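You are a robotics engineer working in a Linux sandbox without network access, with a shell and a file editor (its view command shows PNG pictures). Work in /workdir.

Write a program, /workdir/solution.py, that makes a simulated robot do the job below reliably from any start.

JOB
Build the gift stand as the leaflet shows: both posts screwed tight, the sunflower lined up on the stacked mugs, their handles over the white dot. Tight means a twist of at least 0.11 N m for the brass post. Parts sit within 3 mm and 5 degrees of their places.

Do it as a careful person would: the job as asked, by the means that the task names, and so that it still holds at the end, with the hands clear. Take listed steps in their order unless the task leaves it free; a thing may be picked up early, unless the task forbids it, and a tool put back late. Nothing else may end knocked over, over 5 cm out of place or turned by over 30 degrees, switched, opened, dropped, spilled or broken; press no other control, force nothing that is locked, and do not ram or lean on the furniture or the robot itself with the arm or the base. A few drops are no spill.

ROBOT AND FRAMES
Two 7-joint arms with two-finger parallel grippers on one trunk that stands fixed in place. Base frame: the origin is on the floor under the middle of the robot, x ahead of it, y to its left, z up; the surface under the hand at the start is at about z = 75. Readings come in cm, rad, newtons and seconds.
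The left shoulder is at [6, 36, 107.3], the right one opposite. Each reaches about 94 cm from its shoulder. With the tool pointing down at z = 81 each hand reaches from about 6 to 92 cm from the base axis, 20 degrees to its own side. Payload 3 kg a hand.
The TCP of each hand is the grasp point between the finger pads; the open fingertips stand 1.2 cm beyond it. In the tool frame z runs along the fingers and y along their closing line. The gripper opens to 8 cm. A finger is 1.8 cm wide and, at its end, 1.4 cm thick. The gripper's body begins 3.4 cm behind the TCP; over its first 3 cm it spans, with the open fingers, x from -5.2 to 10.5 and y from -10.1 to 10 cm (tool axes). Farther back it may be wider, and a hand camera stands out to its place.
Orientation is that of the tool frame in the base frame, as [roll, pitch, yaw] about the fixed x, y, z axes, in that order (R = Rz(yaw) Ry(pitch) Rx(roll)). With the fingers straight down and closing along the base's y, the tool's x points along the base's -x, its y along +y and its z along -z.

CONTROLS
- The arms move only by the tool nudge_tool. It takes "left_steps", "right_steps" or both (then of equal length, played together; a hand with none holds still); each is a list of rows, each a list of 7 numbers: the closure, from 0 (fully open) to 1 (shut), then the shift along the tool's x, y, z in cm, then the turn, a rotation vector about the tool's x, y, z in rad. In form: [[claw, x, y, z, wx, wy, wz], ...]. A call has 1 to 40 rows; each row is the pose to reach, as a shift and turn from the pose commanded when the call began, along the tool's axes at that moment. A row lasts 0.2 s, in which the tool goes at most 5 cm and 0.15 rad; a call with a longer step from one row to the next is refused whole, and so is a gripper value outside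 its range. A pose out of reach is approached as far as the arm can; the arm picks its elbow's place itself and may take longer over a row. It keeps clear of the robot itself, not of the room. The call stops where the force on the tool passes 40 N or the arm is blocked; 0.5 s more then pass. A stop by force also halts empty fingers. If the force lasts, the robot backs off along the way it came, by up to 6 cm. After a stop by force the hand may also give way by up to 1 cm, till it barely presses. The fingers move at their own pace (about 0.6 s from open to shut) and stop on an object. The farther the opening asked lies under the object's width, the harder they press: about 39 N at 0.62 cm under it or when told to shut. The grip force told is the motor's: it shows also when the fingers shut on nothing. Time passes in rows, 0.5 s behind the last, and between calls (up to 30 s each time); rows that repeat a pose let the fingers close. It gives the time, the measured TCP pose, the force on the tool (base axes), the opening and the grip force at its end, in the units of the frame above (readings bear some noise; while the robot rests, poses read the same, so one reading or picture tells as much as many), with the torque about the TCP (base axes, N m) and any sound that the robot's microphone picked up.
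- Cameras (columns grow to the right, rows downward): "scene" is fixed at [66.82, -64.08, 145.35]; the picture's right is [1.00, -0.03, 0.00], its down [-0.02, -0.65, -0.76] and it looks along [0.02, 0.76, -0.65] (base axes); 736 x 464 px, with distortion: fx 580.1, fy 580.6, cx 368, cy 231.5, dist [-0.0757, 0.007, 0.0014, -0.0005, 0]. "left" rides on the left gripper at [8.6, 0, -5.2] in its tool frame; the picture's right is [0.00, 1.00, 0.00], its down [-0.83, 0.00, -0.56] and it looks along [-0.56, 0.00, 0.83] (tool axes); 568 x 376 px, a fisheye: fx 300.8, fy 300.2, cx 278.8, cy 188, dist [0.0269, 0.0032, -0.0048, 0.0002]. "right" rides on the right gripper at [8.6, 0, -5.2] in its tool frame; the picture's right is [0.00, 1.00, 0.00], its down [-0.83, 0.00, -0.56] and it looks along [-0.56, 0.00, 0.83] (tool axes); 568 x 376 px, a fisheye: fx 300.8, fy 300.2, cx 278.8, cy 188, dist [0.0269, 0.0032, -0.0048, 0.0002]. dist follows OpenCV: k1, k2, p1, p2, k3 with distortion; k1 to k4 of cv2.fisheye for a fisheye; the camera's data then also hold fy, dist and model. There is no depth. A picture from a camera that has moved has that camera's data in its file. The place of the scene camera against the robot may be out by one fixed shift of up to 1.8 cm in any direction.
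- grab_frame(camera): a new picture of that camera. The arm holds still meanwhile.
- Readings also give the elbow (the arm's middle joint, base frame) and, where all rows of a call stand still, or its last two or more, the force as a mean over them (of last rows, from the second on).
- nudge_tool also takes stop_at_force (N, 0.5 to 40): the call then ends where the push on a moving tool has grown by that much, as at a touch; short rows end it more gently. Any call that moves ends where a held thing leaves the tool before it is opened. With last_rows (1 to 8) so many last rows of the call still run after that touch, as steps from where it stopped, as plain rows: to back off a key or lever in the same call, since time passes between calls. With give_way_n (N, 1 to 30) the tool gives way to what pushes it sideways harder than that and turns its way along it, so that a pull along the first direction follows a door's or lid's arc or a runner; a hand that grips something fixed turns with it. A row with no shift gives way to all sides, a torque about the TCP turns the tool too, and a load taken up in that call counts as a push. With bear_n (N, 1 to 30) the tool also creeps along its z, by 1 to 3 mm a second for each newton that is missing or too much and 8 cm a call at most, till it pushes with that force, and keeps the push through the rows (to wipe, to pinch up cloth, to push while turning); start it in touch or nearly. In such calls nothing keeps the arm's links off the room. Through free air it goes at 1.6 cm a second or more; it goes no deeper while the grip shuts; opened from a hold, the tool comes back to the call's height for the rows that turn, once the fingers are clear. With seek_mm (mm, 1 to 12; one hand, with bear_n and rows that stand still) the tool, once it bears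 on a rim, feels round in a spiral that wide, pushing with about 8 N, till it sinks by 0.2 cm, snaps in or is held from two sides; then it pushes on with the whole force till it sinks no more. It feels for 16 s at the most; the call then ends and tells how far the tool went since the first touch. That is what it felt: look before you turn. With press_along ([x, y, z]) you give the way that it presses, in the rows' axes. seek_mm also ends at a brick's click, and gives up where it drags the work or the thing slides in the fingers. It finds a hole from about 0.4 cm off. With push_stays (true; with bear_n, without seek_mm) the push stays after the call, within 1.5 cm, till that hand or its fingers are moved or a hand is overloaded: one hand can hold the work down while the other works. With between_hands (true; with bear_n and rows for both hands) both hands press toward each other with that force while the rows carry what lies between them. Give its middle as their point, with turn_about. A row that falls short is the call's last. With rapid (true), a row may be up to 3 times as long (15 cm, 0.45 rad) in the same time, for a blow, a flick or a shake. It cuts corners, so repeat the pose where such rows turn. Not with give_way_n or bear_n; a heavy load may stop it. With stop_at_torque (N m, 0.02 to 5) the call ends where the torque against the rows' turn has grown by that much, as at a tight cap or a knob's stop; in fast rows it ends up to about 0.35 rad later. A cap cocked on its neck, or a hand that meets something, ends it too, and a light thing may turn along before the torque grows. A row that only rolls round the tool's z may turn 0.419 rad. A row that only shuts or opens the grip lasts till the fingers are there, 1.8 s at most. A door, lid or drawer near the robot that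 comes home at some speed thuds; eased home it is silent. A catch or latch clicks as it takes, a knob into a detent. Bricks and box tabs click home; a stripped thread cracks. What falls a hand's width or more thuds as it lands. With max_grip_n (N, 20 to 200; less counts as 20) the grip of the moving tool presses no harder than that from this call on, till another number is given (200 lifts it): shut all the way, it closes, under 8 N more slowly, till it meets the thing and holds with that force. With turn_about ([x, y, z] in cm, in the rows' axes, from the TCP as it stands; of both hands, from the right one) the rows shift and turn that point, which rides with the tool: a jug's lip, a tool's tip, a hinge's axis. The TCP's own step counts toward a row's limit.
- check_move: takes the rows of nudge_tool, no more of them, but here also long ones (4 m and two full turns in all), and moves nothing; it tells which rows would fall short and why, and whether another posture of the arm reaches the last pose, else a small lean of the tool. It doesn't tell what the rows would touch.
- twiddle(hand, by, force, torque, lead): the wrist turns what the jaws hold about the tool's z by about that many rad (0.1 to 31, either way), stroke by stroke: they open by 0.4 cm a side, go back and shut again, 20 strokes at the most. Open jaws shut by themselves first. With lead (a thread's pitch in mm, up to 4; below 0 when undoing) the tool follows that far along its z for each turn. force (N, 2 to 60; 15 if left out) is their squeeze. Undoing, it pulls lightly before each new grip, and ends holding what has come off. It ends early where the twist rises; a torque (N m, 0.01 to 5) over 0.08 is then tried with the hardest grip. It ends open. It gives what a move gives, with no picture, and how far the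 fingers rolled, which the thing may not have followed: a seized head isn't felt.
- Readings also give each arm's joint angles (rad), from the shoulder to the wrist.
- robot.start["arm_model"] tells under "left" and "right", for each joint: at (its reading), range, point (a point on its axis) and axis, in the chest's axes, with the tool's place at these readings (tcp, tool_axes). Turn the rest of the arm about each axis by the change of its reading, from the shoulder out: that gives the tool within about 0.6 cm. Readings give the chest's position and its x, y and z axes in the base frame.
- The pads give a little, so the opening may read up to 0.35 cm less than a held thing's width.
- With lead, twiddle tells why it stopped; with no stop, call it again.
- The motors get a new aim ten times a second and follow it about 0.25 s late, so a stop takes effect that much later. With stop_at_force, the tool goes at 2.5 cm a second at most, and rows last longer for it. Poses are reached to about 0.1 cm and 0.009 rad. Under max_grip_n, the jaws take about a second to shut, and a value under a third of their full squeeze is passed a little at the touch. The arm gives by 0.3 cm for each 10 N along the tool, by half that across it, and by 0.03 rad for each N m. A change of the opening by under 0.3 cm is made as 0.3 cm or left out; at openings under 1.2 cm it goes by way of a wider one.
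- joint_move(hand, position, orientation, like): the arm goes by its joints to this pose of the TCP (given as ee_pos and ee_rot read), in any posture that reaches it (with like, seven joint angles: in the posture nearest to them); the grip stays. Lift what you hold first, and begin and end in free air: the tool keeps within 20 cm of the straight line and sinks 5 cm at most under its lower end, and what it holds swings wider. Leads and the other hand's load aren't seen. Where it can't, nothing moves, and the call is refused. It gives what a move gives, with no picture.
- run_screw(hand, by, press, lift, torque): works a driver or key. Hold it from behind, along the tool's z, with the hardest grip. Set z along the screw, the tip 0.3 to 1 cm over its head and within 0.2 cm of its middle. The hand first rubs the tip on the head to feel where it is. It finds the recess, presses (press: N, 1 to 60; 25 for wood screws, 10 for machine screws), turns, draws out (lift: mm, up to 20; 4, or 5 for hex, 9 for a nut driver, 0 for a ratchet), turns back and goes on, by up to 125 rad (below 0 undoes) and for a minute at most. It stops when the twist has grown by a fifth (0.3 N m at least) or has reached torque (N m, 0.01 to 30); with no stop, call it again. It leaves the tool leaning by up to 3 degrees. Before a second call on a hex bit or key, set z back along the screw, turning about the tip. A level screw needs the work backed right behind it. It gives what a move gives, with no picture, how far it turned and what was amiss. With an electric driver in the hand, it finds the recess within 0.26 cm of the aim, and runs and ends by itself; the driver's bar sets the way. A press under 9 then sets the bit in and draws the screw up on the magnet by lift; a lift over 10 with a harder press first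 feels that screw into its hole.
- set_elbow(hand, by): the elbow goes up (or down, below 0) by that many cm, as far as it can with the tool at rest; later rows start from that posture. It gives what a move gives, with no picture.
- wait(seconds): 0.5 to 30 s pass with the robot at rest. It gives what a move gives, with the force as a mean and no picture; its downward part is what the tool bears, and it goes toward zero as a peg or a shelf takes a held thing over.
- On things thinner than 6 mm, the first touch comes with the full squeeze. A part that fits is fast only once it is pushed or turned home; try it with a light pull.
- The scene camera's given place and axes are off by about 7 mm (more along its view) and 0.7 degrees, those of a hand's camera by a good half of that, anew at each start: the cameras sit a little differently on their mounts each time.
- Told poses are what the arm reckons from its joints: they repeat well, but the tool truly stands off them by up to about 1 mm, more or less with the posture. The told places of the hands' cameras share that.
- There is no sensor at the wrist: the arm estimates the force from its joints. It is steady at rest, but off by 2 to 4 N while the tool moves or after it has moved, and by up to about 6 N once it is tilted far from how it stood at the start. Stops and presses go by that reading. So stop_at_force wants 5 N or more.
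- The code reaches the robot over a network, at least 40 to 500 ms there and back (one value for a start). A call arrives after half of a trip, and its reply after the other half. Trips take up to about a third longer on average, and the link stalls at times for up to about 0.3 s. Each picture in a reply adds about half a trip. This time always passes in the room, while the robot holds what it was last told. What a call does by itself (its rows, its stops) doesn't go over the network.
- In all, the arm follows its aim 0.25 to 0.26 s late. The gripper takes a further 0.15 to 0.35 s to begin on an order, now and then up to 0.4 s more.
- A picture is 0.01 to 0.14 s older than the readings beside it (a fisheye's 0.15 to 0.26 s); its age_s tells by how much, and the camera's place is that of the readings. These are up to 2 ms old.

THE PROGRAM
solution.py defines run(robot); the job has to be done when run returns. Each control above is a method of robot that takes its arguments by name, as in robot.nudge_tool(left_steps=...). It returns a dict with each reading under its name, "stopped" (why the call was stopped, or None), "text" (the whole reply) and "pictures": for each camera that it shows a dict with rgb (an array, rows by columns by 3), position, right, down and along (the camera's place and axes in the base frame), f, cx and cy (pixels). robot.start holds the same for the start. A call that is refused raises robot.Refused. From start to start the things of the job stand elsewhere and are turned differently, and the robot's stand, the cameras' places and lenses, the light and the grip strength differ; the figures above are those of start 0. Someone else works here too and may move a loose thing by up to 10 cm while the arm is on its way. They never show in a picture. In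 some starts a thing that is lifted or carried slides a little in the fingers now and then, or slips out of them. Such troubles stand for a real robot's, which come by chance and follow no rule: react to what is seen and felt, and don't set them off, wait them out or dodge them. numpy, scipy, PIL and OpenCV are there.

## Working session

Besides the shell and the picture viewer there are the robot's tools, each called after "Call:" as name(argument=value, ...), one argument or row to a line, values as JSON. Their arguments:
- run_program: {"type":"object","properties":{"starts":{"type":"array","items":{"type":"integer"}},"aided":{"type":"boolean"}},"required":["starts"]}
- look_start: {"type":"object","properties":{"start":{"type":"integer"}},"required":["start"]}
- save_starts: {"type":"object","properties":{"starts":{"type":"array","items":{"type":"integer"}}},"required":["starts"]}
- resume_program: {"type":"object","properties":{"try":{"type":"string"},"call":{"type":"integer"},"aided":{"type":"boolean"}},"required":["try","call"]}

Start 0 reads:
time_s: 0.0
left_ee_pos: [59.92, 27.24, 110.05]
left_ee_rot: [3.14, 0.0, -3.14]
left_force: [0.0, 0.0, 0.0]
left_wrist_torque: [0.0, 0.0, 0.0]
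left_grip_width: 8.0
left_grasp_force: 0.1
left_joint angles: [0.117, -0.024, 0.045, 2.021, 0.0, 1.145, 0.162]
left_elbow: [13.4, 34.8, 139.11]
right_ee_pos: [54.49, -27.23, 107.59]
right_ee_rot: [-3.141, 0.002, 3.142]
right_force: [0.0, 0.0, 0.0]
right_wrist_torque: [0.0, 0.0, 0.0]
right_grip_width: 8.0
right_grasp_force: 0.1
right_joint angles: [0.098, -0.166, 0.079, 2.246, 0.016, 1.059, 0.168]
right_elbow: [8.81, -35.11, 139.8]
chest position: [-0.0, 0.0, 107.3]
chest axes: [[1.0, 0.0, 0.0], [0.0, 1.0, 0.0], [0.0, 0.0, 1.0]]
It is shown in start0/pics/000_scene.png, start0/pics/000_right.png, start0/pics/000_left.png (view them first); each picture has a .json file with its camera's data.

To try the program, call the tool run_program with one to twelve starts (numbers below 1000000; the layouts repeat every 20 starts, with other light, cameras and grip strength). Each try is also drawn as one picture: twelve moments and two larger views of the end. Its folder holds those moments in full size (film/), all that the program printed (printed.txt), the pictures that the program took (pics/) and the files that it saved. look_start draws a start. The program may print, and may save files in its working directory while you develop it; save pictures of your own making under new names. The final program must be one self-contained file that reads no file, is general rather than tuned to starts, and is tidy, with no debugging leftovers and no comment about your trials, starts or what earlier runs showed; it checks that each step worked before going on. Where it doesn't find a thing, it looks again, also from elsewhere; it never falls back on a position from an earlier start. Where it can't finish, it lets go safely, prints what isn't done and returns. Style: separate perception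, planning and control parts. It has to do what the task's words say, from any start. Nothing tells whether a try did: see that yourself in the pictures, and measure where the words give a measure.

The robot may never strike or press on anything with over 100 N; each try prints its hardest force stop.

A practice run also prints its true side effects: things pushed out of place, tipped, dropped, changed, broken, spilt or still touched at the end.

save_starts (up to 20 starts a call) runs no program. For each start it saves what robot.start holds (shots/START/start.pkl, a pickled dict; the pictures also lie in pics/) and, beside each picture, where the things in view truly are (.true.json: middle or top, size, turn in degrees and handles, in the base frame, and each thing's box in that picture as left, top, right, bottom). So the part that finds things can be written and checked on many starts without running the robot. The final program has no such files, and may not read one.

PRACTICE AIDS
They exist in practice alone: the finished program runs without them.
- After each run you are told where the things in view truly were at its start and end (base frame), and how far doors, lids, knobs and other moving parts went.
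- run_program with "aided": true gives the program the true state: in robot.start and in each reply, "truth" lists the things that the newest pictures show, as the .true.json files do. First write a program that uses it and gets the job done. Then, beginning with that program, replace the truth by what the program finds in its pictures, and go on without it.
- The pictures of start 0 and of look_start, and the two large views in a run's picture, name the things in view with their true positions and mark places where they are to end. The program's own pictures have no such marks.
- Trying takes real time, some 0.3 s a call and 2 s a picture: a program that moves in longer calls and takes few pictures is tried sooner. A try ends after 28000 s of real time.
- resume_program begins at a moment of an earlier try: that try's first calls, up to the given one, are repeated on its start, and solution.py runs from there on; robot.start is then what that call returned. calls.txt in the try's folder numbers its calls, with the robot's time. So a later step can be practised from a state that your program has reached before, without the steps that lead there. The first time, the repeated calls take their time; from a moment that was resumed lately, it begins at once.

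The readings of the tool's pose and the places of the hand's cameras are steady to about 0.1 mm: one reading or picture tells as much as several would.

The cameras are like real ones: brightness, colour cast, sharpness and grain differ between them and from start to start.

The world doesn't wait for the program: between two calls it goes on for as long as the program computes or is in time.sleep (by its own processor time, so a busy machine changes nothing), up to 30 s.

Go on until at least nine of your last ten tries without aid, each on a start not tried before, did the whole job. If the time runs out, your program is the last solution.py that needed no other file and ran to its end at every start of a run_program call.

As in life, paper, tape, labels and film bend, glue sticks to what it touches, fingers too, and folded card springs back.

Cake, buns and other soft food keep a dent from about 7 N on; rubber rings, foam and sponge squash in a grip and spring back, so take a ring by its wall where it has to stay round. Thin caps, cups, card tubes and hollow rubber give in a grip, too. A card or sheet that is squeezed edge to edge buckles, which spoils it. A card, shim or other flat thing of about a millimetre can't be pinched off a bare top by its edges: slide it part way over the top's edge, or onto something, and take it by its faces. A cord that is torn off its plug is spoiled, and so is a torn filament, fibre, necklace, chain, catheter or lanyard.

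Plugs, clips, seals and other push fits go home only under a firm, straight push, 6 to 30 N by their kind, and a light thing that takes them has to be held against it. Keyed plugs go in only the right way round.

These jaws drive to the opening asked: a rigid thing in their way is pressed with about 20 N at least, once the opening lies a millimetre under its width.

```bash
cd /workdir; ls -laR . | head -50; for f in start0/pics/*.json; do echo $f; cat $f; echo; done; nproc; free -g; python3 -V; python3 -c "import cv2, scipy, numpy; print(cv2.__version__, scipy.__version__, numpy.__version__)"
```

```text
.:
total 16
drwxr-xr-x  4 agent agent 4096 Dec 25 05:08 .
drwxr-xr-x 22 root  root  4096 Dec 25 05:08 ..
drwxr-xr-x  2 agent agent 4096 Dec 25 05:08 pics
drwxr-xr-x  3 agent agent 4096 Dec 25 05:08 start0

./pics:
total 8
drwxr-xr-x 2 agent agent 4096 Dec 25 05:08 .
drwxr-xr-x 4 agent agent 4096 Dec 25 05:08 ..

./start0:
total 12
drwxr-xr-x 3 agent agent 4096 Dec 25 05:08 .
drwxr-xr-x 4 agent agent 4096 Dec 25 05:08 ..
drwxr-xr-x 2 agent agent 4096 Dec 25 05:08 pics

./start0/pics:
total 1104
drwxr-xr-x 2 agent agent   4096 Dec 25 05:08 .
drwxr-xr-x 3 agent agent   4096 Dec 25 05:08 ..
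-rw-r--r-- 1 agent agent    270 Jan  1  1970 000_left.json
-rw-r--r-- 1 agent agent 291229 Jan  1  1970 000_left.png
-rw-r--r-- 1 agent agent    267 Jan  1  1970 000_right.json
-rw-r--r-- 1 agent agent 334880 Jan  1  1970 000_right.png
-rw-r--r-- 1 agent agent    273 Jan  1  1970 000_scene.json
-rw-r--r-- 1 agent agent 477453 Jan  1  1970 000_scene.png
start0/pics/000_left.json
{"position": [51.32, 27.24, 115.26], "right": [-0.0012, 1.0, 0.0023], "down": [0.8269, -0.0003, 0.5625], "along": [0.5625, 0.0026, -0.8269], "f": 300.8, "cx": 278.8, "cy": 188.0, "fy": 300.2, "dist": [0.0269, 0.0032, -0.0048, 0.0002], "model": "fisheye", "age_s": 0.241}
start0/pics/000_right.json
{"position": [45.82, -27.16, 112.84], "right": [0.0001, 1.0, 0.0017], "down": [0.8262, -0.001, 0.5634], "along": [0.5634, 0.0013, -0.8262], "f": 300.8, "cx": 278.8, "cy": 188.0, "fy": 300.2, "dist": [0.0269, 0.0032, -0.0048, 0.0002], "model": "fisheye", "age_s": 0.2}
start0/pics/000_scene.json
{"position": [66.82, -64.08, 145.35], "right": [0.9997, -0.025, 0.0], "down": [-0.0162, -0.6482, -0.7613], "along": [0.019, 0.7611, -0.6484], "f": 580.1, "cx": 368.0, "cy": 231.5, "fy": 580.6, "dist": [-0.0757, 0.007, 0.0014, -0.0005, 0], "model": "radial", "age_s": 0.038}
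2
               total        used        free      shared  buff/cache   available
Mem:               3           0           3           0           0           3
Swap:              0           0           0
Python 3.13.15
4.12.0 1.16.1 2.3.5
```

View /workdir/start0/pics/000_scene.png

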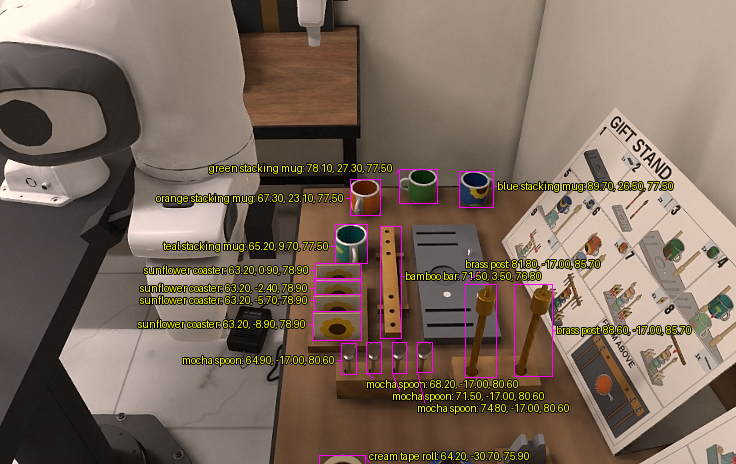

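View /workdir/start0/pics/000_right.png

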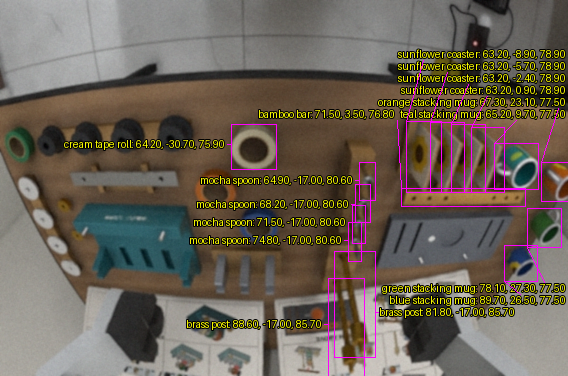

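View /workdir/start0/pics/000_left.png

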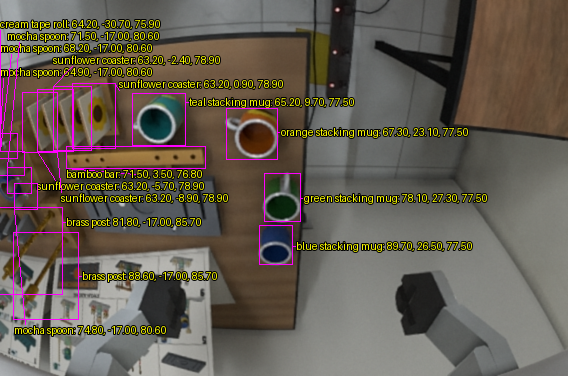

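Call:
save_starts(
  starts=[0,1,2,3,4,5,6,7,8,9,10,11,12,13,14,15,16,17,18,19],
)

```text
shots/0: start.pkl, pics/000_scene.true.json, pics/000_right.true.json, pics/000_left.true.json
shots/1: start.pkl, pics/000_scene.true.json, pics/000_right.true.json, pics/000_left.true.json
shots/2: start.pkl, pics/000_scene.true.json, pics/000_right.true.json, pics/000_left.true.json
shots/3: start.pkl, pics/000_scene.true.json, pics/000_right.true.json, pics/000_left.true.json
shots/4: start.pkl, pics/000_scene.true.json, pics/000_right.true.json, pics/000_left.true.json
shots/5: start.pkl, pics/000_scene.true.json, pics/000_right.true.json, pics/000_left.true.json
shots/6: start.pkl, pics/000_scene.true.json, pics/000_right.true.json, pics/000_left.true.json
shots/7: start.pkl, pics/000_scene.true.json, pics/000_right.true.json, pics/000_left.true.json
shots/8: start.pkl, pics/000_scene.true.json, pics/000_right.true.json, pics/000_left.true.json
shots/9: start.pkl, pics/000_scene.true.json, pics/000_right.true.json, pics/000_left.true.json
shots/10: start.pkl, pics/000_scene.true.json, pics/000_right.true.json, pics/000_left.true.json
shots/11: start.pkl, pics/000_scene.true.json, pics/000_right.true.json, pics/000_left.true.json
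shots/12: start.pkl, pics/000_scene.true.json, pics/000_right.true.json, pics/000_left.true.json
shots/13: start.pkl, pics/000_scene.true.json, pics/000_right.true.json, pics/000_left.true.json
shots/14: start.pkl, pics/000_scene.true.json, pics/000_right.true.json, pics/000_left.true.json
shots/15: start.pkl, pics/000_scene.true.json, pics/000_right.true.json, pics/000_left.true.json
shots/16: start.pkl, pics/000_scene.true.json, pics/000_right.true.json, pics/000_left.true.json
shots/17: start.pkl, pics/000_scene.true.json, pics/000_right.true.json, pics/000_left.true.json
shots/18: start.pkl, pics/000_scene.true.json, pics/000_right.true.json, pics/000_left.true.json
shots/19: start.pkl, pics/000_scene.true.json, pics/000_right.true.json, pics/000_left.true.json
```

Call:
look_start(
  start=1,
)

```text
time_s: 0.0
left_ee_pos: [50.45, 21.16, 101.36]
left_ee_rot: [-3.141, 0.0, 3.14]
left_force: [0.0, 0.0, 0.0]
left_wrist_torque: [0.0, 0.0, 0.0]
left_grip_width: 8.01
left_grasp_force: 0.1
left_joint angles: [0.215, -0.162, 0.106, 2.414, 0.023, 0.89, 0.304]
left_elbow: [8.7, 34.52, 139.81]
right_ee_pos: [61.0, -21.7, 106.99]
right_ee_rot: [3.142, 0.0, 3.142]
right_force: [0.0, 0.0, 0.0]
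right_wrist_torque: [0.0, 0.0, 0.0]
right_grip_width: 8.01
right_grasp_force: 0.0
right_joint angles: [0.169, 0.063, 0.087, 1.993, -0.007, 1.086, 0.258]
right_elbow: [15.91, -33.6, 138.29]
chest position: [0.01, -0.01, 107.29]
chest axes: [[1.0, 0.0, 0.0], [0.0, 1.0, 0.0], [0.0, 0.0, 1.0]]
pictures: runs/002_start1/pics/000_scene.png, runs/002_start1/pics/000_right.png, runs/002_start1/pics/000_left.png
```

```bash
cd /workdir; cat shots/0/pics/000_scene.true.json | python3 -m json.tool | head -150; python3 -c "
import pickle
d=pickle.load(open('shots/0/start.pkl','rb'))
for k,v in d.items():
    if k=='pictures':
        for c,p in v.items(): print(c,{a:(b if a!='rgb' else b.shape) for a,b in p.items()})
    else: print(k,repr(v))
"
```

```text
{
    "time_s": 0.0,
    "things": [
        {
            "name": "green stacking mug",
            "centre": [
                78.1,
                27.3,
                77.5
            ],
            "size": [
                7.2,
                5.5,
                5.0
            ],
            "yaw": 169.0,
            "tilt": 0,
            "foot_top_z": [
                75.0,
                80.0
            ],
            "box": [
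                399,
                169,
                437,
                203
            ]
        },
        {
            "name": "teal stacking mug",
            "centre": [
                65.2,
                9.7,
                77.5
            ],
            "size": [
                7.2,
                5.5,
                5.0
            ],
            "yaw": -80.0,
            "tilt": 0,
            "foot_top_z": [
                75.0,
                80.0
            ],
            "box": [
                335,
                224,
                367,
                263
            ]
        },
        {
            "name": "blue stacking mug",
            "centre": [
                89.7,
                26.5,
                77.5
            ],
            "size": [
                7.2,
                5.5,
                5.0
            ],
            "yaw": 25.0,
            "tilt": 0,
            "foot_top_z": [
                75.0,
                80.0
            ],
            "box": [
                459,
                171,
                493,
                207
            ]
        },
        {
            "name": "orange stacking mug",
            "centre": [
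                67.3,
                23.1,
                77.5
            ],
            "size": [
                7.2,
                5.5,
                5.0
            ],
            "yaw": -113.0,
            "tilt": 0,
            "foot_top_z": [
                75.0,
                80.0
            ],
            "box": [
                350,
                179,
                380,
                215
            ]
        },
        {
            "name": "bamboo bar",
            "centre": [
                71.5,
                3.5,
                76.8
            ],
            "size": [
                24.4,
                2.4,
                1.2
            ],
            "yaw": -90.0,
            "tilt": 0,
            "foot_top_z": [
                76.2,
                77.4
            ],
            "box": [
                380,
                226,
                401,
                338
            ]
        },
        {
            "name": "sunflower coaster",
            "centre": [
                63.2,
                0.9,
                78.9
            ],
            "size": [
                7.0,
                7.0,
                0.5
            ],
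            "yaw": 90.0,
            "tilt": 90,
            "foot_top_z": [
                75.4,
                82.4
            ],
            "box": [
                315,
                263,
                361,
stopped None
text 'time_s: 0.0\nleft_ee_pos: [59.92, 27.24, 110.05]\nleft_ee_rot: [3.14, 0.0, -3.14]\nleft_force: [0.0, 0.0, 0.0]\nleft_wrist_torque: [0.0, 0.0, 0.0]\nleft_grip_width: 8.0\nleft_grasp_force: 0.1\nleft_joint angles: [0.117, -0.024, 0.045, 2.021, 0.0, 1.145, 0.162]\nleft_elbow: [13.4, 34.8, 139.11]\nright_ee_pos: [54.49, -27.23, 107.59]\nright_ee_rot: [-3.141, 0.002, 3.142]\nright_force: [0.0, 0.0, 0.0]\nright_wrist_torque: [0.0, 0.0, 0.0]\nright_grip_width: 8.0\nright_grasp_force: 0.1\nright_joint angles: [0.098, -0.166, 0.079, 2.246, 0.016, 1.059, 0.168]\nright_elbow: [8.81, -35.11, 139.8]\nchest position: [-0.0, 0.0, 107.3]\nchest axes: [[1.0, 0.0, 0.0], [0.0, 1.0, 0.0], [0.0, 0.0, 1.0]]'
time_s 0.0
left_ee_pos [59.92, 27.24, 110.05]
left_ee_rot [3.14, 0.0, -3.14]
left_force [0.0, 0.0, 0.0]
left_wrist_torque [0.0, 0.0, 0.0]
left_grip_width 8.0
left_grasp_force 0.1
left_joint angles [0.117, -0.024, 0.045, 2.021, 0.0, 1.145, 0.162]
left_elbow [13.4, 34.8, 139.11]
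right_ee_pos [54.49, -27.23, 107.59]
right_ee_rot [-3.141, 0.002, 3.142]
right_force [0.0, 0.0, 0.0]
right_wrist_torque [0.0, 0.0, 0.0]
right_grip_width 8.0
right_grasp_force 0.1
right_joint angles [0.098, -0.166, 0.079, 2.246, 0.016, 1.059, 0.168]
right_elbow [8.81, -35.11, 139.8]
chest position [-0.0, 0.0, 107.3]
chest axes [[1.0, 0.0, 0.0], [0.0, 1.0, 0.0], [0.0, 0.0, 1.0]]
scene {'position': array([ 66.82, -64.08, 145.35]), 'right': array([ 0.9997, -0.025 ,  0.    ]), 'down': array([-0.0162, -0.6482, -0.7613]), 'along': array([ 0.019 ,  0.7611, -0.6484]), 'f': 580.1, 'cx': 368.0, 'cy': 231.5, 'fy': 580.6, 'dist': array([-0.0757,  0.007 ,  0.0014, -0.0005,  0.    ]), 'model': 'radial', 'age_s': 0.038, 'rgb': (464, 736, 3)}
right {'position': array([ 45.82, -27.16, 112.84]), 'right': array([1.0e-04, 1.0e+00, 1.7e-03]), 'down': array([ 0.8262, -0.001 ,  0.5634]), 'along': array([ 0.5634,  0.0013, -0.8262]), 'f': 300.8, 'cx': 278.8, 'cy': 188.0, 'fy': 300.2, 'dist': array([ 0.0269,  0.0032, -0.0048,  0.0002]), 'model': 'fisheye', 'age_s': 0.2, 'rgb': (376, 568, 3)}
left {'position': array([ 51.32,  27.24, 115.26]), 'right': array([-0.0012,  1.    ,  0.0023]), 'down': array([ 8.269e-01, -3.000e-04,  5.625e-01]), 'along': array([ 0.5625,  0.0026, -0.8269]), 'f': 300.8, 'cx': 278.8, 'cy': 188.0, 'fy': 300.2, 'dist': array([ 0.0269,  0.0032, -0.0048,  0.0002]), 'model': 'fisheye', 'age_s': 0.241, 'rgb': (376, 568, 3)}
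arm_model {'left': {'at': [0.11641, -0.02513, 0.04451, 2.02161, 0.0, 1.14494, 0.16249], 'range': [[-2.86234, 2.86234], [-1.72788, 1.72788], [-2.86234, 2.86234], [0.10472, 3.03687], [-2.86234, 2.86234], [-0.57596, 3.12414], [-3.64774, 2.07694]], 'point': [[6.0, 36.0, 0.0], [6.0, 36.0, 0.0], [5.21, 36.09, 31.59], [13.35, 34.77, 31.8], [51.24, 28.63, 23.45], [51.24, 28.63, 23.45], [59.93, 27.23, 12.75]], 'axis': [[0.0, 0.0, -1.0], [0.1161, 0.9932, 0.0], [0.025, -0.0029, -0.9997], [0.1602, 0.9871, 0.0011], [-0.8991, 0.1455, 0.4129], [0.1602, 0.9871, 0.0012], [-0.0003, -0.0011, 1.0]], 'slides': [False, False, False, False, False, False, False], 'tcp': [59.93, 27.24, 2.75], 'tool_axes': [[-1.0, -0.0016, -0.0003], [-0.0016, 1.0, 0.0011], [0.0003, 0.0011, -1.0]]}, 'right': {'at': [0.09704, -0.1665, 0.07871, 2.24659, 0.01501, 1.05976, 0.1672], 'range': [[-2.86234, 2.86234], [-1.72788, 1.72788], [-2.86234, 2.86234], [0.10472, 3.03687], [-2.86234, 2.86234], [-0.57596, 3.12414], [-3.64774, 2.07694]], 'point': [[6.0, -36.0, 0.0], [6.0, -36.0, 0.0], [0.79, -36.51, 31.16], [8.8, -35.08, 32.53], [45.79, -28.69, 20.99], [45.79, -28.69, 20.99], [54.48, -27.22, 10.3]], 'axis': [[0.0, 0.0, 1.0], [-0.097, 0.9953, 0.0], [-0.165, -0.0161, 0.9862], [-0.1739, 0.9847, -0.013], [0.8607, 0.1455, -0.4879], [-0.1667, 0.986, 0.0001], [0.0013, 0.0003, -1.0]], 'slides': [False, False, False, False, False, False, False], 'tcp': [54.5, -27.22, 0.3], 'tool_axes': [[-1.0, -0.0002, -0.0013], [-0.0002, 1.0, 0.0003], [0.0013, 0.0003, -1.0]]}}
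```

View /workdir/runs/002_start1/pics/000_scene.png

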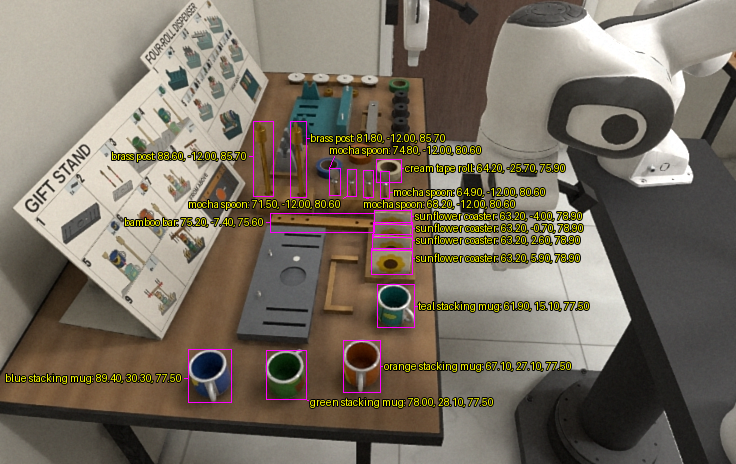

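```bash
cd /workdir; cat > /tmp/ls.py <<'E'
import json,pickle,glob
for s in range(20):
    d=pickle.load(open(f'shots/{s}/start.pkl','rb'))
    print('==',s,d['left_ee_pos'],d['right_ee_pos'],d['pictures']['scene']['position'],d['pictures']['scene']['f'], d['pictures']['left']['f'], d['pictures']['left']['rgb'].shape, d['pictures']['scene']['rgb'].shape)
    seen={}
    for c in ['scene','left','right']:
        t=json.load(open(f'shots/{s}/pics/000_{c}.true.json'))
        for k in t:
            if k not in('time_s','things'): print(k,t[k])
        for x in t['things']:
            seen[(x['name'],tuple(x['centre']))]={k:v for k,v in x.items() if k not in('box','name','centre')}
    for k in sorted(seen):
        if s<2 or not ('spoon' in k[0] or 'coaster' in k[0] or 'tape' in k[0]): print(k,seen[k] if s<2 else (seen[k]['yaw'],seen[k]['tilt'],seen[k]['foot_top_z']))
E
python3 /tmp/ls.py; ls shots/0/pics
```

```text
== 0 [59.92, 27.24, 110.05] [54.49, -27.23, 107.59] [ 66.82 -64.08 145.35] 580.1 300.8 (376, 568, 3) (464, 736, 3)
('bamboo bar', (71.5, 3.5, 76.8)) {'size': [24.4, 2.4, 1.2], 'yaw': -90.0, 'tilt': 0, 'foot_top_z': [76.2, 77.4]}
('blue stacking mug', (89.7, 26.5, 77.5)) {'size': [7.2, 5.5, 5.0], 'yaw': 25.0, 'tilt': 0, 'foot_top_z': [75.0, 80.0]}
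('brass post', (81.8, -17.0, 85.7)) {'size': [2.2, 2.2, 20.6], 'yaw': -90.0, 'tilt': 0, 'foot_top_z': [75.4, 96.0]}
('brass post', (88.6, -17.0, 85.7)) {'size': [2.2, 2.2, 20.6], 'yaw': -90.0, 'tilt': 0, 'foot_top_z': [75.4, 96.0]}
('cream tape roll', (64.2, -30.7, 75.9)) {'size': [5.8, 5.8, 1.9], 'yaw': -90.0, 'tilt': 0, 'foot_top_z': [75.0, 76.9]}
('green stacking mug', (78.1, 27.3, 77.5)) {'size': [7.2, 5.5, 5.0], 'yaw': 169.0, 'tilt': 0, 'foot_top_z': [75.0, 80.0]}
('mocha spoon', (64.9, -17.0, 80.6)) {'size': [1.3, 1.9, 10.4], 'yaw': -90.0, 'tilt': 2, 'foot_top_z': [75.4, 85.8]}
('mocha spoon', (68.2, -17.0, 80.6)) {'size': [1.3, 1.9, 10.4], 'yaw': -90.0, 'tilt': 2, 'foot_top_z': [75.4, 85.8]}
('mocha spoon', (71.5, -17.0, 80.6)) {'size': [1.3, 1.9, 10.4], 'yaw': -90.0, 'tilt': 2, 'foot_top_z': [75.4, 85.8]}
('mocha spoon', (74.8, -17.0, 80.6)) {'size': [1.3, 1.9, 10.4], 'yaw': -90.0, 'tilt': 2, 'foot_top_z': [75.4, 85.8]}
('orange stacking mug', (67.3, 23.1, 77.5)) {'size': [7.2, 5.5, 5.0], 'yaw': -113.0, 'tilt': 0, 'foot_top_z': [75.0, 80.0]}
('sunflower coaster', (63.2, -8.9, 78.9)) {'size': [7.0, 7.0, 0.5], 'yaw': -90.0, 'tilt': 90, 'foot_top_z': [75.4, 82.4]}
('sunflower coaster', (63.2, -5.7, 78.9)) {'size': [7.0, 7.0, 0.5], 'yaw': 90.0, 'tilt': 90, 'foot_top_z': [75.4, 82.4]}
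('sunflower coaster', (63.2, -2.4, 78.9)) {'size': [7.0, 7.0, 0.5], 'yaw': 90.0, 'tilt': 90, 'foot_top_z': [75.4, 82.4]}
('sunflower coaster', (63.2, 0.9, 78.9)) {'size': [7.0, 7.0, 0.5], 'yaw': 90.0, 'tilt': 90, 'foot_top_z': [75.4, 82.4]}
('teal stacking mug', (65.2, 9.7, 77.5)) {'size': [7.2, 5.5, 5.0], 'yaw': -80.0, 'tilt': 0, 'foot_top_z': [75.0, 80.0]}
== 1 [50.45, 21.16, 101.36] [61.0, -21.7, 106.99] [ 65.21  69.65 145.56] 525.8 300.8 (376, 568, 3) (464, 736, 3)
('bamboo bar', (75.2, -7.4, 75.6)) {'size': [24.4, 2.4, 1.2], 'yaw': 179.0, 'tilt': 0, 'foot_top_z': [75.0, 76.2]}
('blue stacking mug', (89.4, 30.3, 77.5)) {'size': [7.2, 5.5, 5.0], 'yaw': 110.0, 'tilt': 0, 'foot_top_z': [75.0, 80.0]}
('brass post', (81.8, -12.0, 85.7)) {'size': [2.2, 2.2, 20.6], 'yaw': -90.0, 'tilt': 0, 'foot_top_z': [75.4, 96.0]}
('brass post', (88.6, -12.0, 85.7)) {'size': [2.2, 2.2, 20.6], 'yaw': -90.0, 'tilt': 0, 'foot_top_z': [75.4, 96.0]}
('cream tape roll', (64.2, -25.7, 75.9)) {'size': [5.8, 5.8, 1.9], 'yaw': -90.0, 'tilt': 0, 'foot_top_z': [75.0, 76.9]}
('green stacking mug', (78.0, 28.1, 77.5)) {'size': [7.2, 5.5, 5.0], 'yaw': -113.0, 'tilt': 0, 'foot_top_z': [75.0, 80.0]}
('mocha spoon', (64.9, -12.0, 80.6)) {'size': [1.3, 1.9, 10.4], 'yaw': -90.0, 'tilt': 2, 'foot_top_z': [75.4, 85.8]}
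('mocha spoon', (68.2, -12.0, 80.6)) {'size': [1.3, 1.9, 10.4], 'yaw': -90.0, 'tilt': 2, 'foot_top_z': [75.4, 85.8]}
('mocha spoon', (71.5, -12.0, 80.6)) {'size': [1.3, 1.9, 10.4], 'yaw': -90.0, 'tilt': 2, 'foot_top_z': [75.4, 85.8]}
('mocha spoon', (74.8, -12.0, 80.6)) {'size': [1.3, 1.9, 10.4], 'yaw': -90.0, 'tilt': 2, 'foot_top_z': [75.4, 85.8]}
('orange stacking mug', (67.1, 27.1, 77.5)) {'size': [7.2, 5.5, 5.0], 'yaw': 91.0, 'tilt': 0, 'foot_top_z': [75.0, 80.0]}
('sunflower coaster', (63.2, -4.0, 78.9)) {'size': [7.0, 7.0, 0.5], 'yaw': 90.0, 'tilt': 90, 'foot_top_z': [75.4, 82.4]}
('sunflower coaster', (63.2, -0.7, 78.9)) {'size': [7.0, 7.0, 0.5], 'yaw': 90.0, 'tilt': 90, 'foot_top_z': [75.4, 82.4]}
('sunflower coaster', (63.2, 2.6, 78.9)) {'size': [7.0, 7.0, 0.5], 'yaw': 90.0, 'tilt': 90, 'foot_top_z': [75.4, 82.4]}
('sunflower coaster', (63.2, 5.9, 78.9)) {'size': [7.0, 7.0, 0.5], 'yaw': 90.0, 'tilt': 90, 'foot_top_z': [75.4, 82.4]}
('teal stacking mug', (61.9, 15.1, 77.5)) {'size': [7.2, 5.5, 5.0], 'yaw': 140.0, 'tilt': 0, 'foot_top_z': [75.0, 80.0]}
== 2 [50.08, 24.54, 100.74] [37.48, -63.78, 99.56] [ 51.39  47.15 166.87] 580.1 300.8 (376, 568, 3) (464, 736, 3)
('bamboo bar', (71.5, 3.5, 76.8)) (-90.0, 0, [76.2, 77.4])
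('blue stacking mug', (90.5, 22.8, 77.5)) (82.0, 0, [75.0, 80.0])
('brass post', (81.8, -17.0, 85.7)) (-90.0, 0, [75.4, 96.0])
('brass post', (88.6, -17.0, 85.7)) (-90.0, 0, [75.4, 96.0])
('green stacking mug', (75.4, 25.5, 77.5)) (-100.0, 0, [75.0, 80.0])
('orange stacking mug', (62.8, 21.1, 77.5)) (-32.0, 0, [75.0, 80.0])
('teal stacking mug', (65.2, 9.0, 77.5)) (-95.0, 0, [75.0, 80.0])
== 3 [49.34, 17.05, 101.11] [64.08, -20.61, 102.45] [ 38.32  71.28 137.1 ] 580.1 300.8 (376, 568, 3) (464, 736, 3)
('bamboo bar', (71.5, 3.5, 76.8)) (-90.0, 0, [76.2, 77.4])
('blue stacking mug', (94.0, 27.4, 77.5)) (-17.0, 0, [75.0, 80.0])
('brass post', (81.8, -17.0, 85.7)) (-90.0, 0, [75.4, 96.0])
('brass post', (88.6, -17.0, 85.7)) (-90.0, 0, [75.4, 96.0])
('green stacking mug', (75.9, 22.4, 77.5)) (163.0, 0, [75.0, 80.0])
('orange stacking mug', (63.9, 24.9, 77.5)) (178.0, 0, [75.0, 80.0])
('teal stacking mug', (61.6, 16.0, 77.5)) (-158.0, 0, [75.0, 80.0])
== 4 [49.77, 24.18, 99.87] [64.69, -18.84, 107.93] [ 59.7   62.15 154.21] 580.1 300.8 (376, 568, 3) (464, 736, 3)
('bamboo bar', (71.5, 3.5, 76.8)) (-90.0, 0, [76.2, 77.4])
('blue stacking mug', (89.1, 24.5, 77.5)) (83.0, 0, [75.0, 80.0])
('brass post', (81.8, -17.0, 85.7)) (-90.0, 0, [75.4, 96.0])
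('brass post', (88.6, -17.0, 85.7)) (-90.0, 0, [75.4, 96.0])
('green stacking mug', (79.5, 23.6, 77.5)) (-42.0, 0, [75.0, 80.0])
('orange stacking mug', (61.4, 24.9, 77.5)) (-72.0, 0, [75.0, 80.0])
('teal stacking mug', (62.7, 9.6, 77.5)) (107.0, 0, [75.0, 80.0])
== 5 [56.76, 21.6, 100.99] [48.74, -24.6, 106.11] [ 58.32 -52.2  153.71] 580.1 300.8 (376, 568, 3) (464, 736, 3)
('bamboo bar', (71.5, 3.5, 76.8)) (-90.0, 0, [76.2, 77.4])
('blue stacking mug', (90.9, 24.3, 77.5)) (165.0, 0, [75.0, 80.0])
('brass post', (81.8, -17.0, 85.7)) (-90.0, 0, [75.4, 96.0])
('brass post', (88.6, -17.0, 85.7)) (-90.0, 0, [75.4, 96.0])
('green stacking mug', (74.7, 22.0, 77.5)) (-155.0, 0, [75.0, 80.0])
('orange stacking mug', (63.2, 19.2, 77.5)) (-67.0, 0, [75.0, 80.0])
('teal stacking mug', (59.9, 8.4, 77.5)) (14.0, 0, [75.0, 80.0])
== 6 [50.95, 25.39, 104.91] [52.57, -25.52, 104.42] [ 52.9  -50.73 156.16] 580.1 300.8 (376, 568, 3) (464, 736, 3)
('bamboo bar', (71.5, 3.2, 76.8)) (-89.0, 0, [76.2, 77.4])
('blue stacking mug', (93.3, 16.6, 77.5)) (86.0, 0, [75.0, 80.0])
('brass post', (81.8, -17.0, 85.7)) (-90.0, 0, [75.4, 96.0])
('brass post', (88.6, -17.0, 85.7)) (-90.0, 0, [75.4, 96.0])
('green stacking mug', (71.8, 23.8, 77.5)) (-54.0, 0, [75.0, 80.0])
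('orange stacking mug', (59.8, 22.1, 77.5)) (44.0, 0, [75.0, 80.0])
('teal stacking mug', (62.0, 9.1, 77.5)) (123.0, 0, [75.0, 80.0])
== 7 [46.34, 25.93, 107.75] [54.19, -11.41, 101.73] [ 61.01  62.17 157.98] 544.3 300.8 (376, 568, 3) (464, 736, 3)
('bamboo bar', (71.5, 15.5, 76.8)) (-91.0, 0, [76.2, 77.4])
('blue stacking mug', (91.7, 33.7, 77.5)) (157.0, 0, [75.0, 80.0])
('brass post', (81.8, -7.0, 85.7)) (-90.0, 0, [75.4, 96.0])
('brass post', (88.6, -7.0, 85.7)) (-90.0, 0, [75.4, 96.0])
('green stacking mug', (82.2, 33.3, 77.5)) (89.0, 0, [75.0, 80.0])
('orange stacking mug', (67.2, 33.5, 77.5)) (-161.0, 0, [75.0, 80.0])
('teal stacking mug', (62.9, 22.2, 77.5)) (-122.0, 0, [75.0, 80.0])
== 8 [56.96, 34.09, 106.07] [56.63, -19.46, 109.31] [ 61.94 -47.76 151.22] 580.1 300.8 (376, 568, 3) (464, 736, 3)
('bamboo bar', (71.1, 8.3, 76.8)) (-86.0, 0, [76.2, 77.4])
('blue stacking mug', (93.6, 24.5, 77.5)) (-96.0, 0, [75.0, 80.0])
('brass post', (81.8, -12.0, 85.7)) (-90.0, 0, [75.4, 96.0])
('brass post', (88.6, -12.0, 85.7)) (-90.0, 0, [75.4, 96.0])
('green stacking mug', (77.3, 30.6, 77.5)) (-71.0, 0, [75.0, 80.0])
('orange stacking mug', (63.2, 27.1, 77.5)) (-152.0, 0, [75.0, 80.0])
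('teal stacking mug', (61.4, 15.7, 77.5)) (-121.0, 0, [75.0, 80.0])
== 9 [63.8, 22.33, 99.37] [51.63, -17.23, 99.82] [ 56.68 -42.94 158.47] 580.1 300.8 (376, 568, 3) (464, 736, 3)
('bamboo bar', (71.5, 3.5, 76.8)) (-90.0, 0, [76.2, 77.4])
('blue stacking mug', (93.3, 24.3, 77.5)) (-154.0, 0, [75.0, 80.0])
('brass post', (81.8, -17.0, 85.7)) (-90.0, 0, [75.4, 96.0])
('brass post', (88.6, -17.0, 85.7)) (-90.0, 0, [75.4, 96.0])
('green stacking mug', (76.6, 22.9, 77.5)) (171.0, 0, [75.0, 80.0])
('orange stacking mug', (65.5, 24.2, 77.5)) (24.0, 0, [75.0, 80.0])
('teal stacking mug', (63.7, 14.8, 77.5)) (0.0, 0, [75.0, 80.0])
== 10 [50.47, 17.88, 102.07] [37.07, -64.23, 101.94] [ 56.61  53.38 161.15] 580.1 300.8 (376, 568, 3) (464, 736, 3)
('bamboo bar', (77.5, -22.8, 75.6)) (-171.0, 0, [75.0, 76.2])
('blue stacking mug', (90.2, 22.3, 77.5)) (-108.0, 0, [75.0, 80.0])
('brass post', (81.8, -17.0, 85.7)) (-90.0, 0, [75.4, 96.0])
('brass post', (88.6, -17.0, 85.7)) (-90.0, 0, [75.4, 96.0])
('green stacking mug', (75.9, 23.9, 77.5)) (-55.0, 0, [75.0, 80.0])
('orange stacking mug', (65.7, 17.0, 77.5)) (-9.0, 0, [75.0, 80.0])
('teal stacking mug', (61.5, 6.6, 77.5)) (164.0, 0, [75.0, 80.0])
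== 11 [49.18, 32.81, 105.81] [41.09, -59.09, 103.12] [ 50.27  61.86 160.29] 532.5 300.8 (376, 568, 3) (464, 736, 3)
('bamboo bar', (71.6, 13.2, 76.8)) (-93.0, 0, [76.2, 77.4])
('blue stacking mug', (93.6, 34.7, 77.5)) (-178.0, 0, [75.0, 80.0])
('brass post', (81.8, -7.0, 85.7)) (-90.0, 0, [75.4, 96.0])
('brass post', (88.6, -7.0, 85.7)) (-90.0, 0, [75.4, 96.0])
('green stacking mug', (77.7, 34.4, 77.5)) (-50.0, 0, [75.0, 80.0])
('orange stacking mug', (64.5, 32.9, 77.5)) (-58.0, 0, [75.0, 80.0])
('teal stacking mug', (64.2, 21.9, 77.5)) (115.0, 0, [75.0, 80.0])
== 12 [59.84, 25.68, 101.71] [59.8, -26.48, 107.58] [   5.09 -111.35  186.15] 580.1 300.8 (376, 568, 3) (464, 736, 3)
('bamboo bar', (71.7, 1.9, 76.8)) (-88.0, 0, [76.2, 77.4])
('blue stacking mug', (85.3, 23.8, 77.5)) (-166.0, 0, [75.0, 80.0])
('brass post', (81.8, -17.0, 85.7)) (-90.0, 0, [75.4, 96.0])
('brass post', (88.6, -17.0, 85.7)) (-90.0, 0, [75.4, 96.0])
('green stacking mug', (72.0, 26.8, 77.5)) (-92.0, 0, [75.0, 80.0])
('orange stacking mug', (63.9, 26.9, 77.5)) (-83.0, 0, [75.0, 80.0])
('teal stacking mug', (64.8, 16.9, 77.5)) (-84.0, 0, [75.0, 80.0])
== 13 [48.51, 23.02, 99.29] [58.47, -15.52, 105.34] [ 42.51  73.18 188.76] 580.1 300.8 (376, 568, 3) (464, 736, 3)
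('bamboo bar', (71.5, 8.5, 76.8)) (-90.0, 0, [76.2, 77.4])
('blue stacking mug', (91.7, 27.6, 77.5)) (33.0, 0, [75.0, 80.0])
('brass post', (81.8, -12.0, 85.7)) (-90.0, 0, [75.4, 96.0])
('brass post', (88.6, -12.0, 85.7)) (-90.0, 0, [75.4, 96.0])
('green stacking mug', (80.7, 28.2, 77.5)) (-111.0, 0, [75.0, 80.0])
('orange stacking mug', (70.4, 27.6, 77.5)) (-77.0, 0, [75.0, 80.0])
('teal stacking mug', (60.1, 15.0, 77.5)) (42.0, 0, [75.0, 80.0])
== 14 [57.07, 31.05, 109.02] [63.59, -25.38, 102.13] [ 33.5   74.88 122.07] 580.1 300.8 (376, 568, 3) (464, 736, 3)
('bamboo bar', (71.5, 8.5, 76.8)) (-90.0, 0, [76.2, 77.4])
('blue stacking mug', (93.4, 27.8, 77.5)) (40.0, 0, [75.0, 80.0])
('brass post', (81.8, -12.0, 85.7)) (-90.0, 0, [75.4, 96.0])
('brass post', (88.6, -12.0, 85.7)) (-90.0, 0, [75.4, 96.0])
('green stacking mug', (81.4, 29.3, 77.5)) (99.0, 0, [75.0, 80.0])
('orange stacking mug', (70.1, 29.5, 77.5)) (-33.0, 0, [75.0, 80.0])
('teal stacking mug', (60.8, 13.7, 77.5)) (-9.0, 0, [75.0, 80.0])
== 15 [51.71, 20.32, 102.8] [59.41, -20.93, 101.25] [ 40.89 -92.23 157.88] 580.1 300.8 (376, 568, 3) (464, 736, 3)
('bamboo bar', (70.1, -12.1, 75.6)) (1.0, 0, [75.0, 76.2])
('blue stacking mug', (92.2, 23.7, 77.5)) (157.0, 0, [75.0, 80.0])
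('brass post', (81.8, -17.0, 85.7)) (-90.0, 0, [75.4, 96.0])
('brass post', (88.6, -17.0, 85.7)) (-90.0, 0, [75.4, 96.0])
('green stacking mug', (77.7, 23.4, 77.5)) (-47.0, 0, [75.0, 80.0])
('orange stacking mug', (60.5, 27.8, 77.5)) (60.0, 0, [75.0, 80.0])
('teal stacking mug', (65.0, 13.2, 77.5)) (-41.0, 0, [75.0, 80.0])
== 16 [51.1, 25.65, 105.03] [47.74, -23.14, 102.67] [ 51.13 -45.06 156.87] 515.9 300.8 (376, 568, 3) (464, 736, 3)
('bamboo bar', (77.9, -22.6, 75.6)) (172.0, 0, [75.0, 76.2])
('blue stacking mug', (94.5, 20.3, 77.5)) (88.0, 0, [75.0, 80.0])
('brass post', (81.8, -17.0, 85.7)) (-90.0, 0, [75.4, 96.0])
('brass post', (88.6, -17.0, 85.7)) (-90.0, 0, [75.4, 96.0])
('green stacking mug', (75.0, 23.3, 77.5)) (-52.0, 0, [75.0, 80.0])
('orange stacking mug', (70.9, 13.6, 77.5)) (-9.0, 0, [75.0, 80.0])
('teal stacking mug', (60.8, 11.0, 77.5)) (28.0, 0, [75.0, 80.0])
== 17 [59.12, 23.4, 103.17] [62.88, -24.73, 109.61] [ 66.76  60.94 152.54] 521.6 300.8 (376, 568, 3) (464, 736, 3)
('bamboo bar', (71.5, 3.5, 76.8)) (-90.0, 0, [76.2, 77.4])
('blue stacking mug', (86.9, 24.8, 77.5)) (2.0, 0, [75.0, 80.0])
('brass post', (81.8, -17.0, 85.7)) (-90.0, 0, [75.4, 96.0])
('brass post', (88.6, -17.0, 85.7)) (-90.0, 0, [75.4, 96.0])
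('green stacking mug', (75.4, 24.5, 77.5)) (7.0, 0, [75.0, 80.0])
('orange stacking mug', (64.8, 25.6, 77.5)) (-11.0, 0, [75.0, 80.0])
('teal stacking mug', (62.4, 10.0, 77.5)) (-179.0, 0, [75.0, 80.0])
== 18 [52.1, 21.38, 106.22] [46.39, -72.0, 99.29] [ 41.24 -73.82 173.32] 580.1 300.8 (376, 568, 3) (464, 736, 3)
('bamboo bar', (71.7, 5.3, 76.8)) (-86.0, 0, [76.2, 77.4])
('blue stacking mug', (89.0, 24.3, 77.5)) (-171.0, 0, [75.0, 80.0])
('brass post', (81.8, -17.0, 85.7)) (-90.0, 0, [75.4, 96.0])
('brass post', (88.6, -17.0, 85.7)) (-90.0, 0, [75.4, 96.0])
('green stacking mug', (75.8, 23.8, 77.5)) (-46.0, 0, [75.0, 80.0])
('orange stacking mug', (63.4, 21.0, 77.5)) (-178.0, 0, [75.0, 80.0])
('teal stacking mug', (63.8, 11.3, 77.5)) (-88.0, 0, [75.0, 80.0])
== 19 [58.12, 24.58, 104.39] [64.42, -24.84, 103.68] [ 62.54  56.05 155.96] 534.1 300.8 (376, 568, 3) (464, 736, 3)
('bamboo bar', (71.0, 1.6, 76.8)) (-83.0, 0, [76.2, 77.4])
('blue stacking mug', (94.4, 17.5, 77.5)) (-17.0, 0, [75.0, 80.0])
('brass post', (81.8, -17.0, 85.7)) (-90.0, 0, [75.4, 96.0])
('brass post', (88.6, -17.0, 85.7)) (-90.0, 0, [75.4, 96.0])
('green stacking mug', (71.3, 22.6, 77.5)) (-27.0, 0, [75.0, 80.0])
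('orange stacking mug', (59.6, 22.0, 77.5)) (147.0, 0, [75.0, 80.0])
('teal stacking mug', (61.2, 9.9, 77.5)) (54.0, 0, [75.0, 80.0])
000_left.json
000_left.png
000_left.true.json
000_right.json
000_right.png
000_right.true.json
000_scene.json
000_scene.png
000_scene.true.json
```

```bash
cd /workdir; mkdir -p v; cat > /tmp/m.py <<'E'
import pickle,cv2,numpy as np
for g in range(4):
    ims=[]
    for s in range(g*6,min(20,g*6+6)):
        d=pickle.load(open(f'shots/{s}/start.pkl','rb'))
        im=cv2.resize(d['pictures']['scene']['rgb'][:,:,::-1].copy(),(736,464))
        cv2.putText(im,str(s),(5,25),0,1,(0,255,255),2)
        ims.append(im)
    while len(ims)<6: ims.append(ims[0]*0)
    cv2.imwrite(f'v/sc{g}.png',np.vstack([np.hstack(ims[i:i+2]) for i in (0,2,4)]))
E
python3 /tmp/m.py
```

```text
(no output)
```

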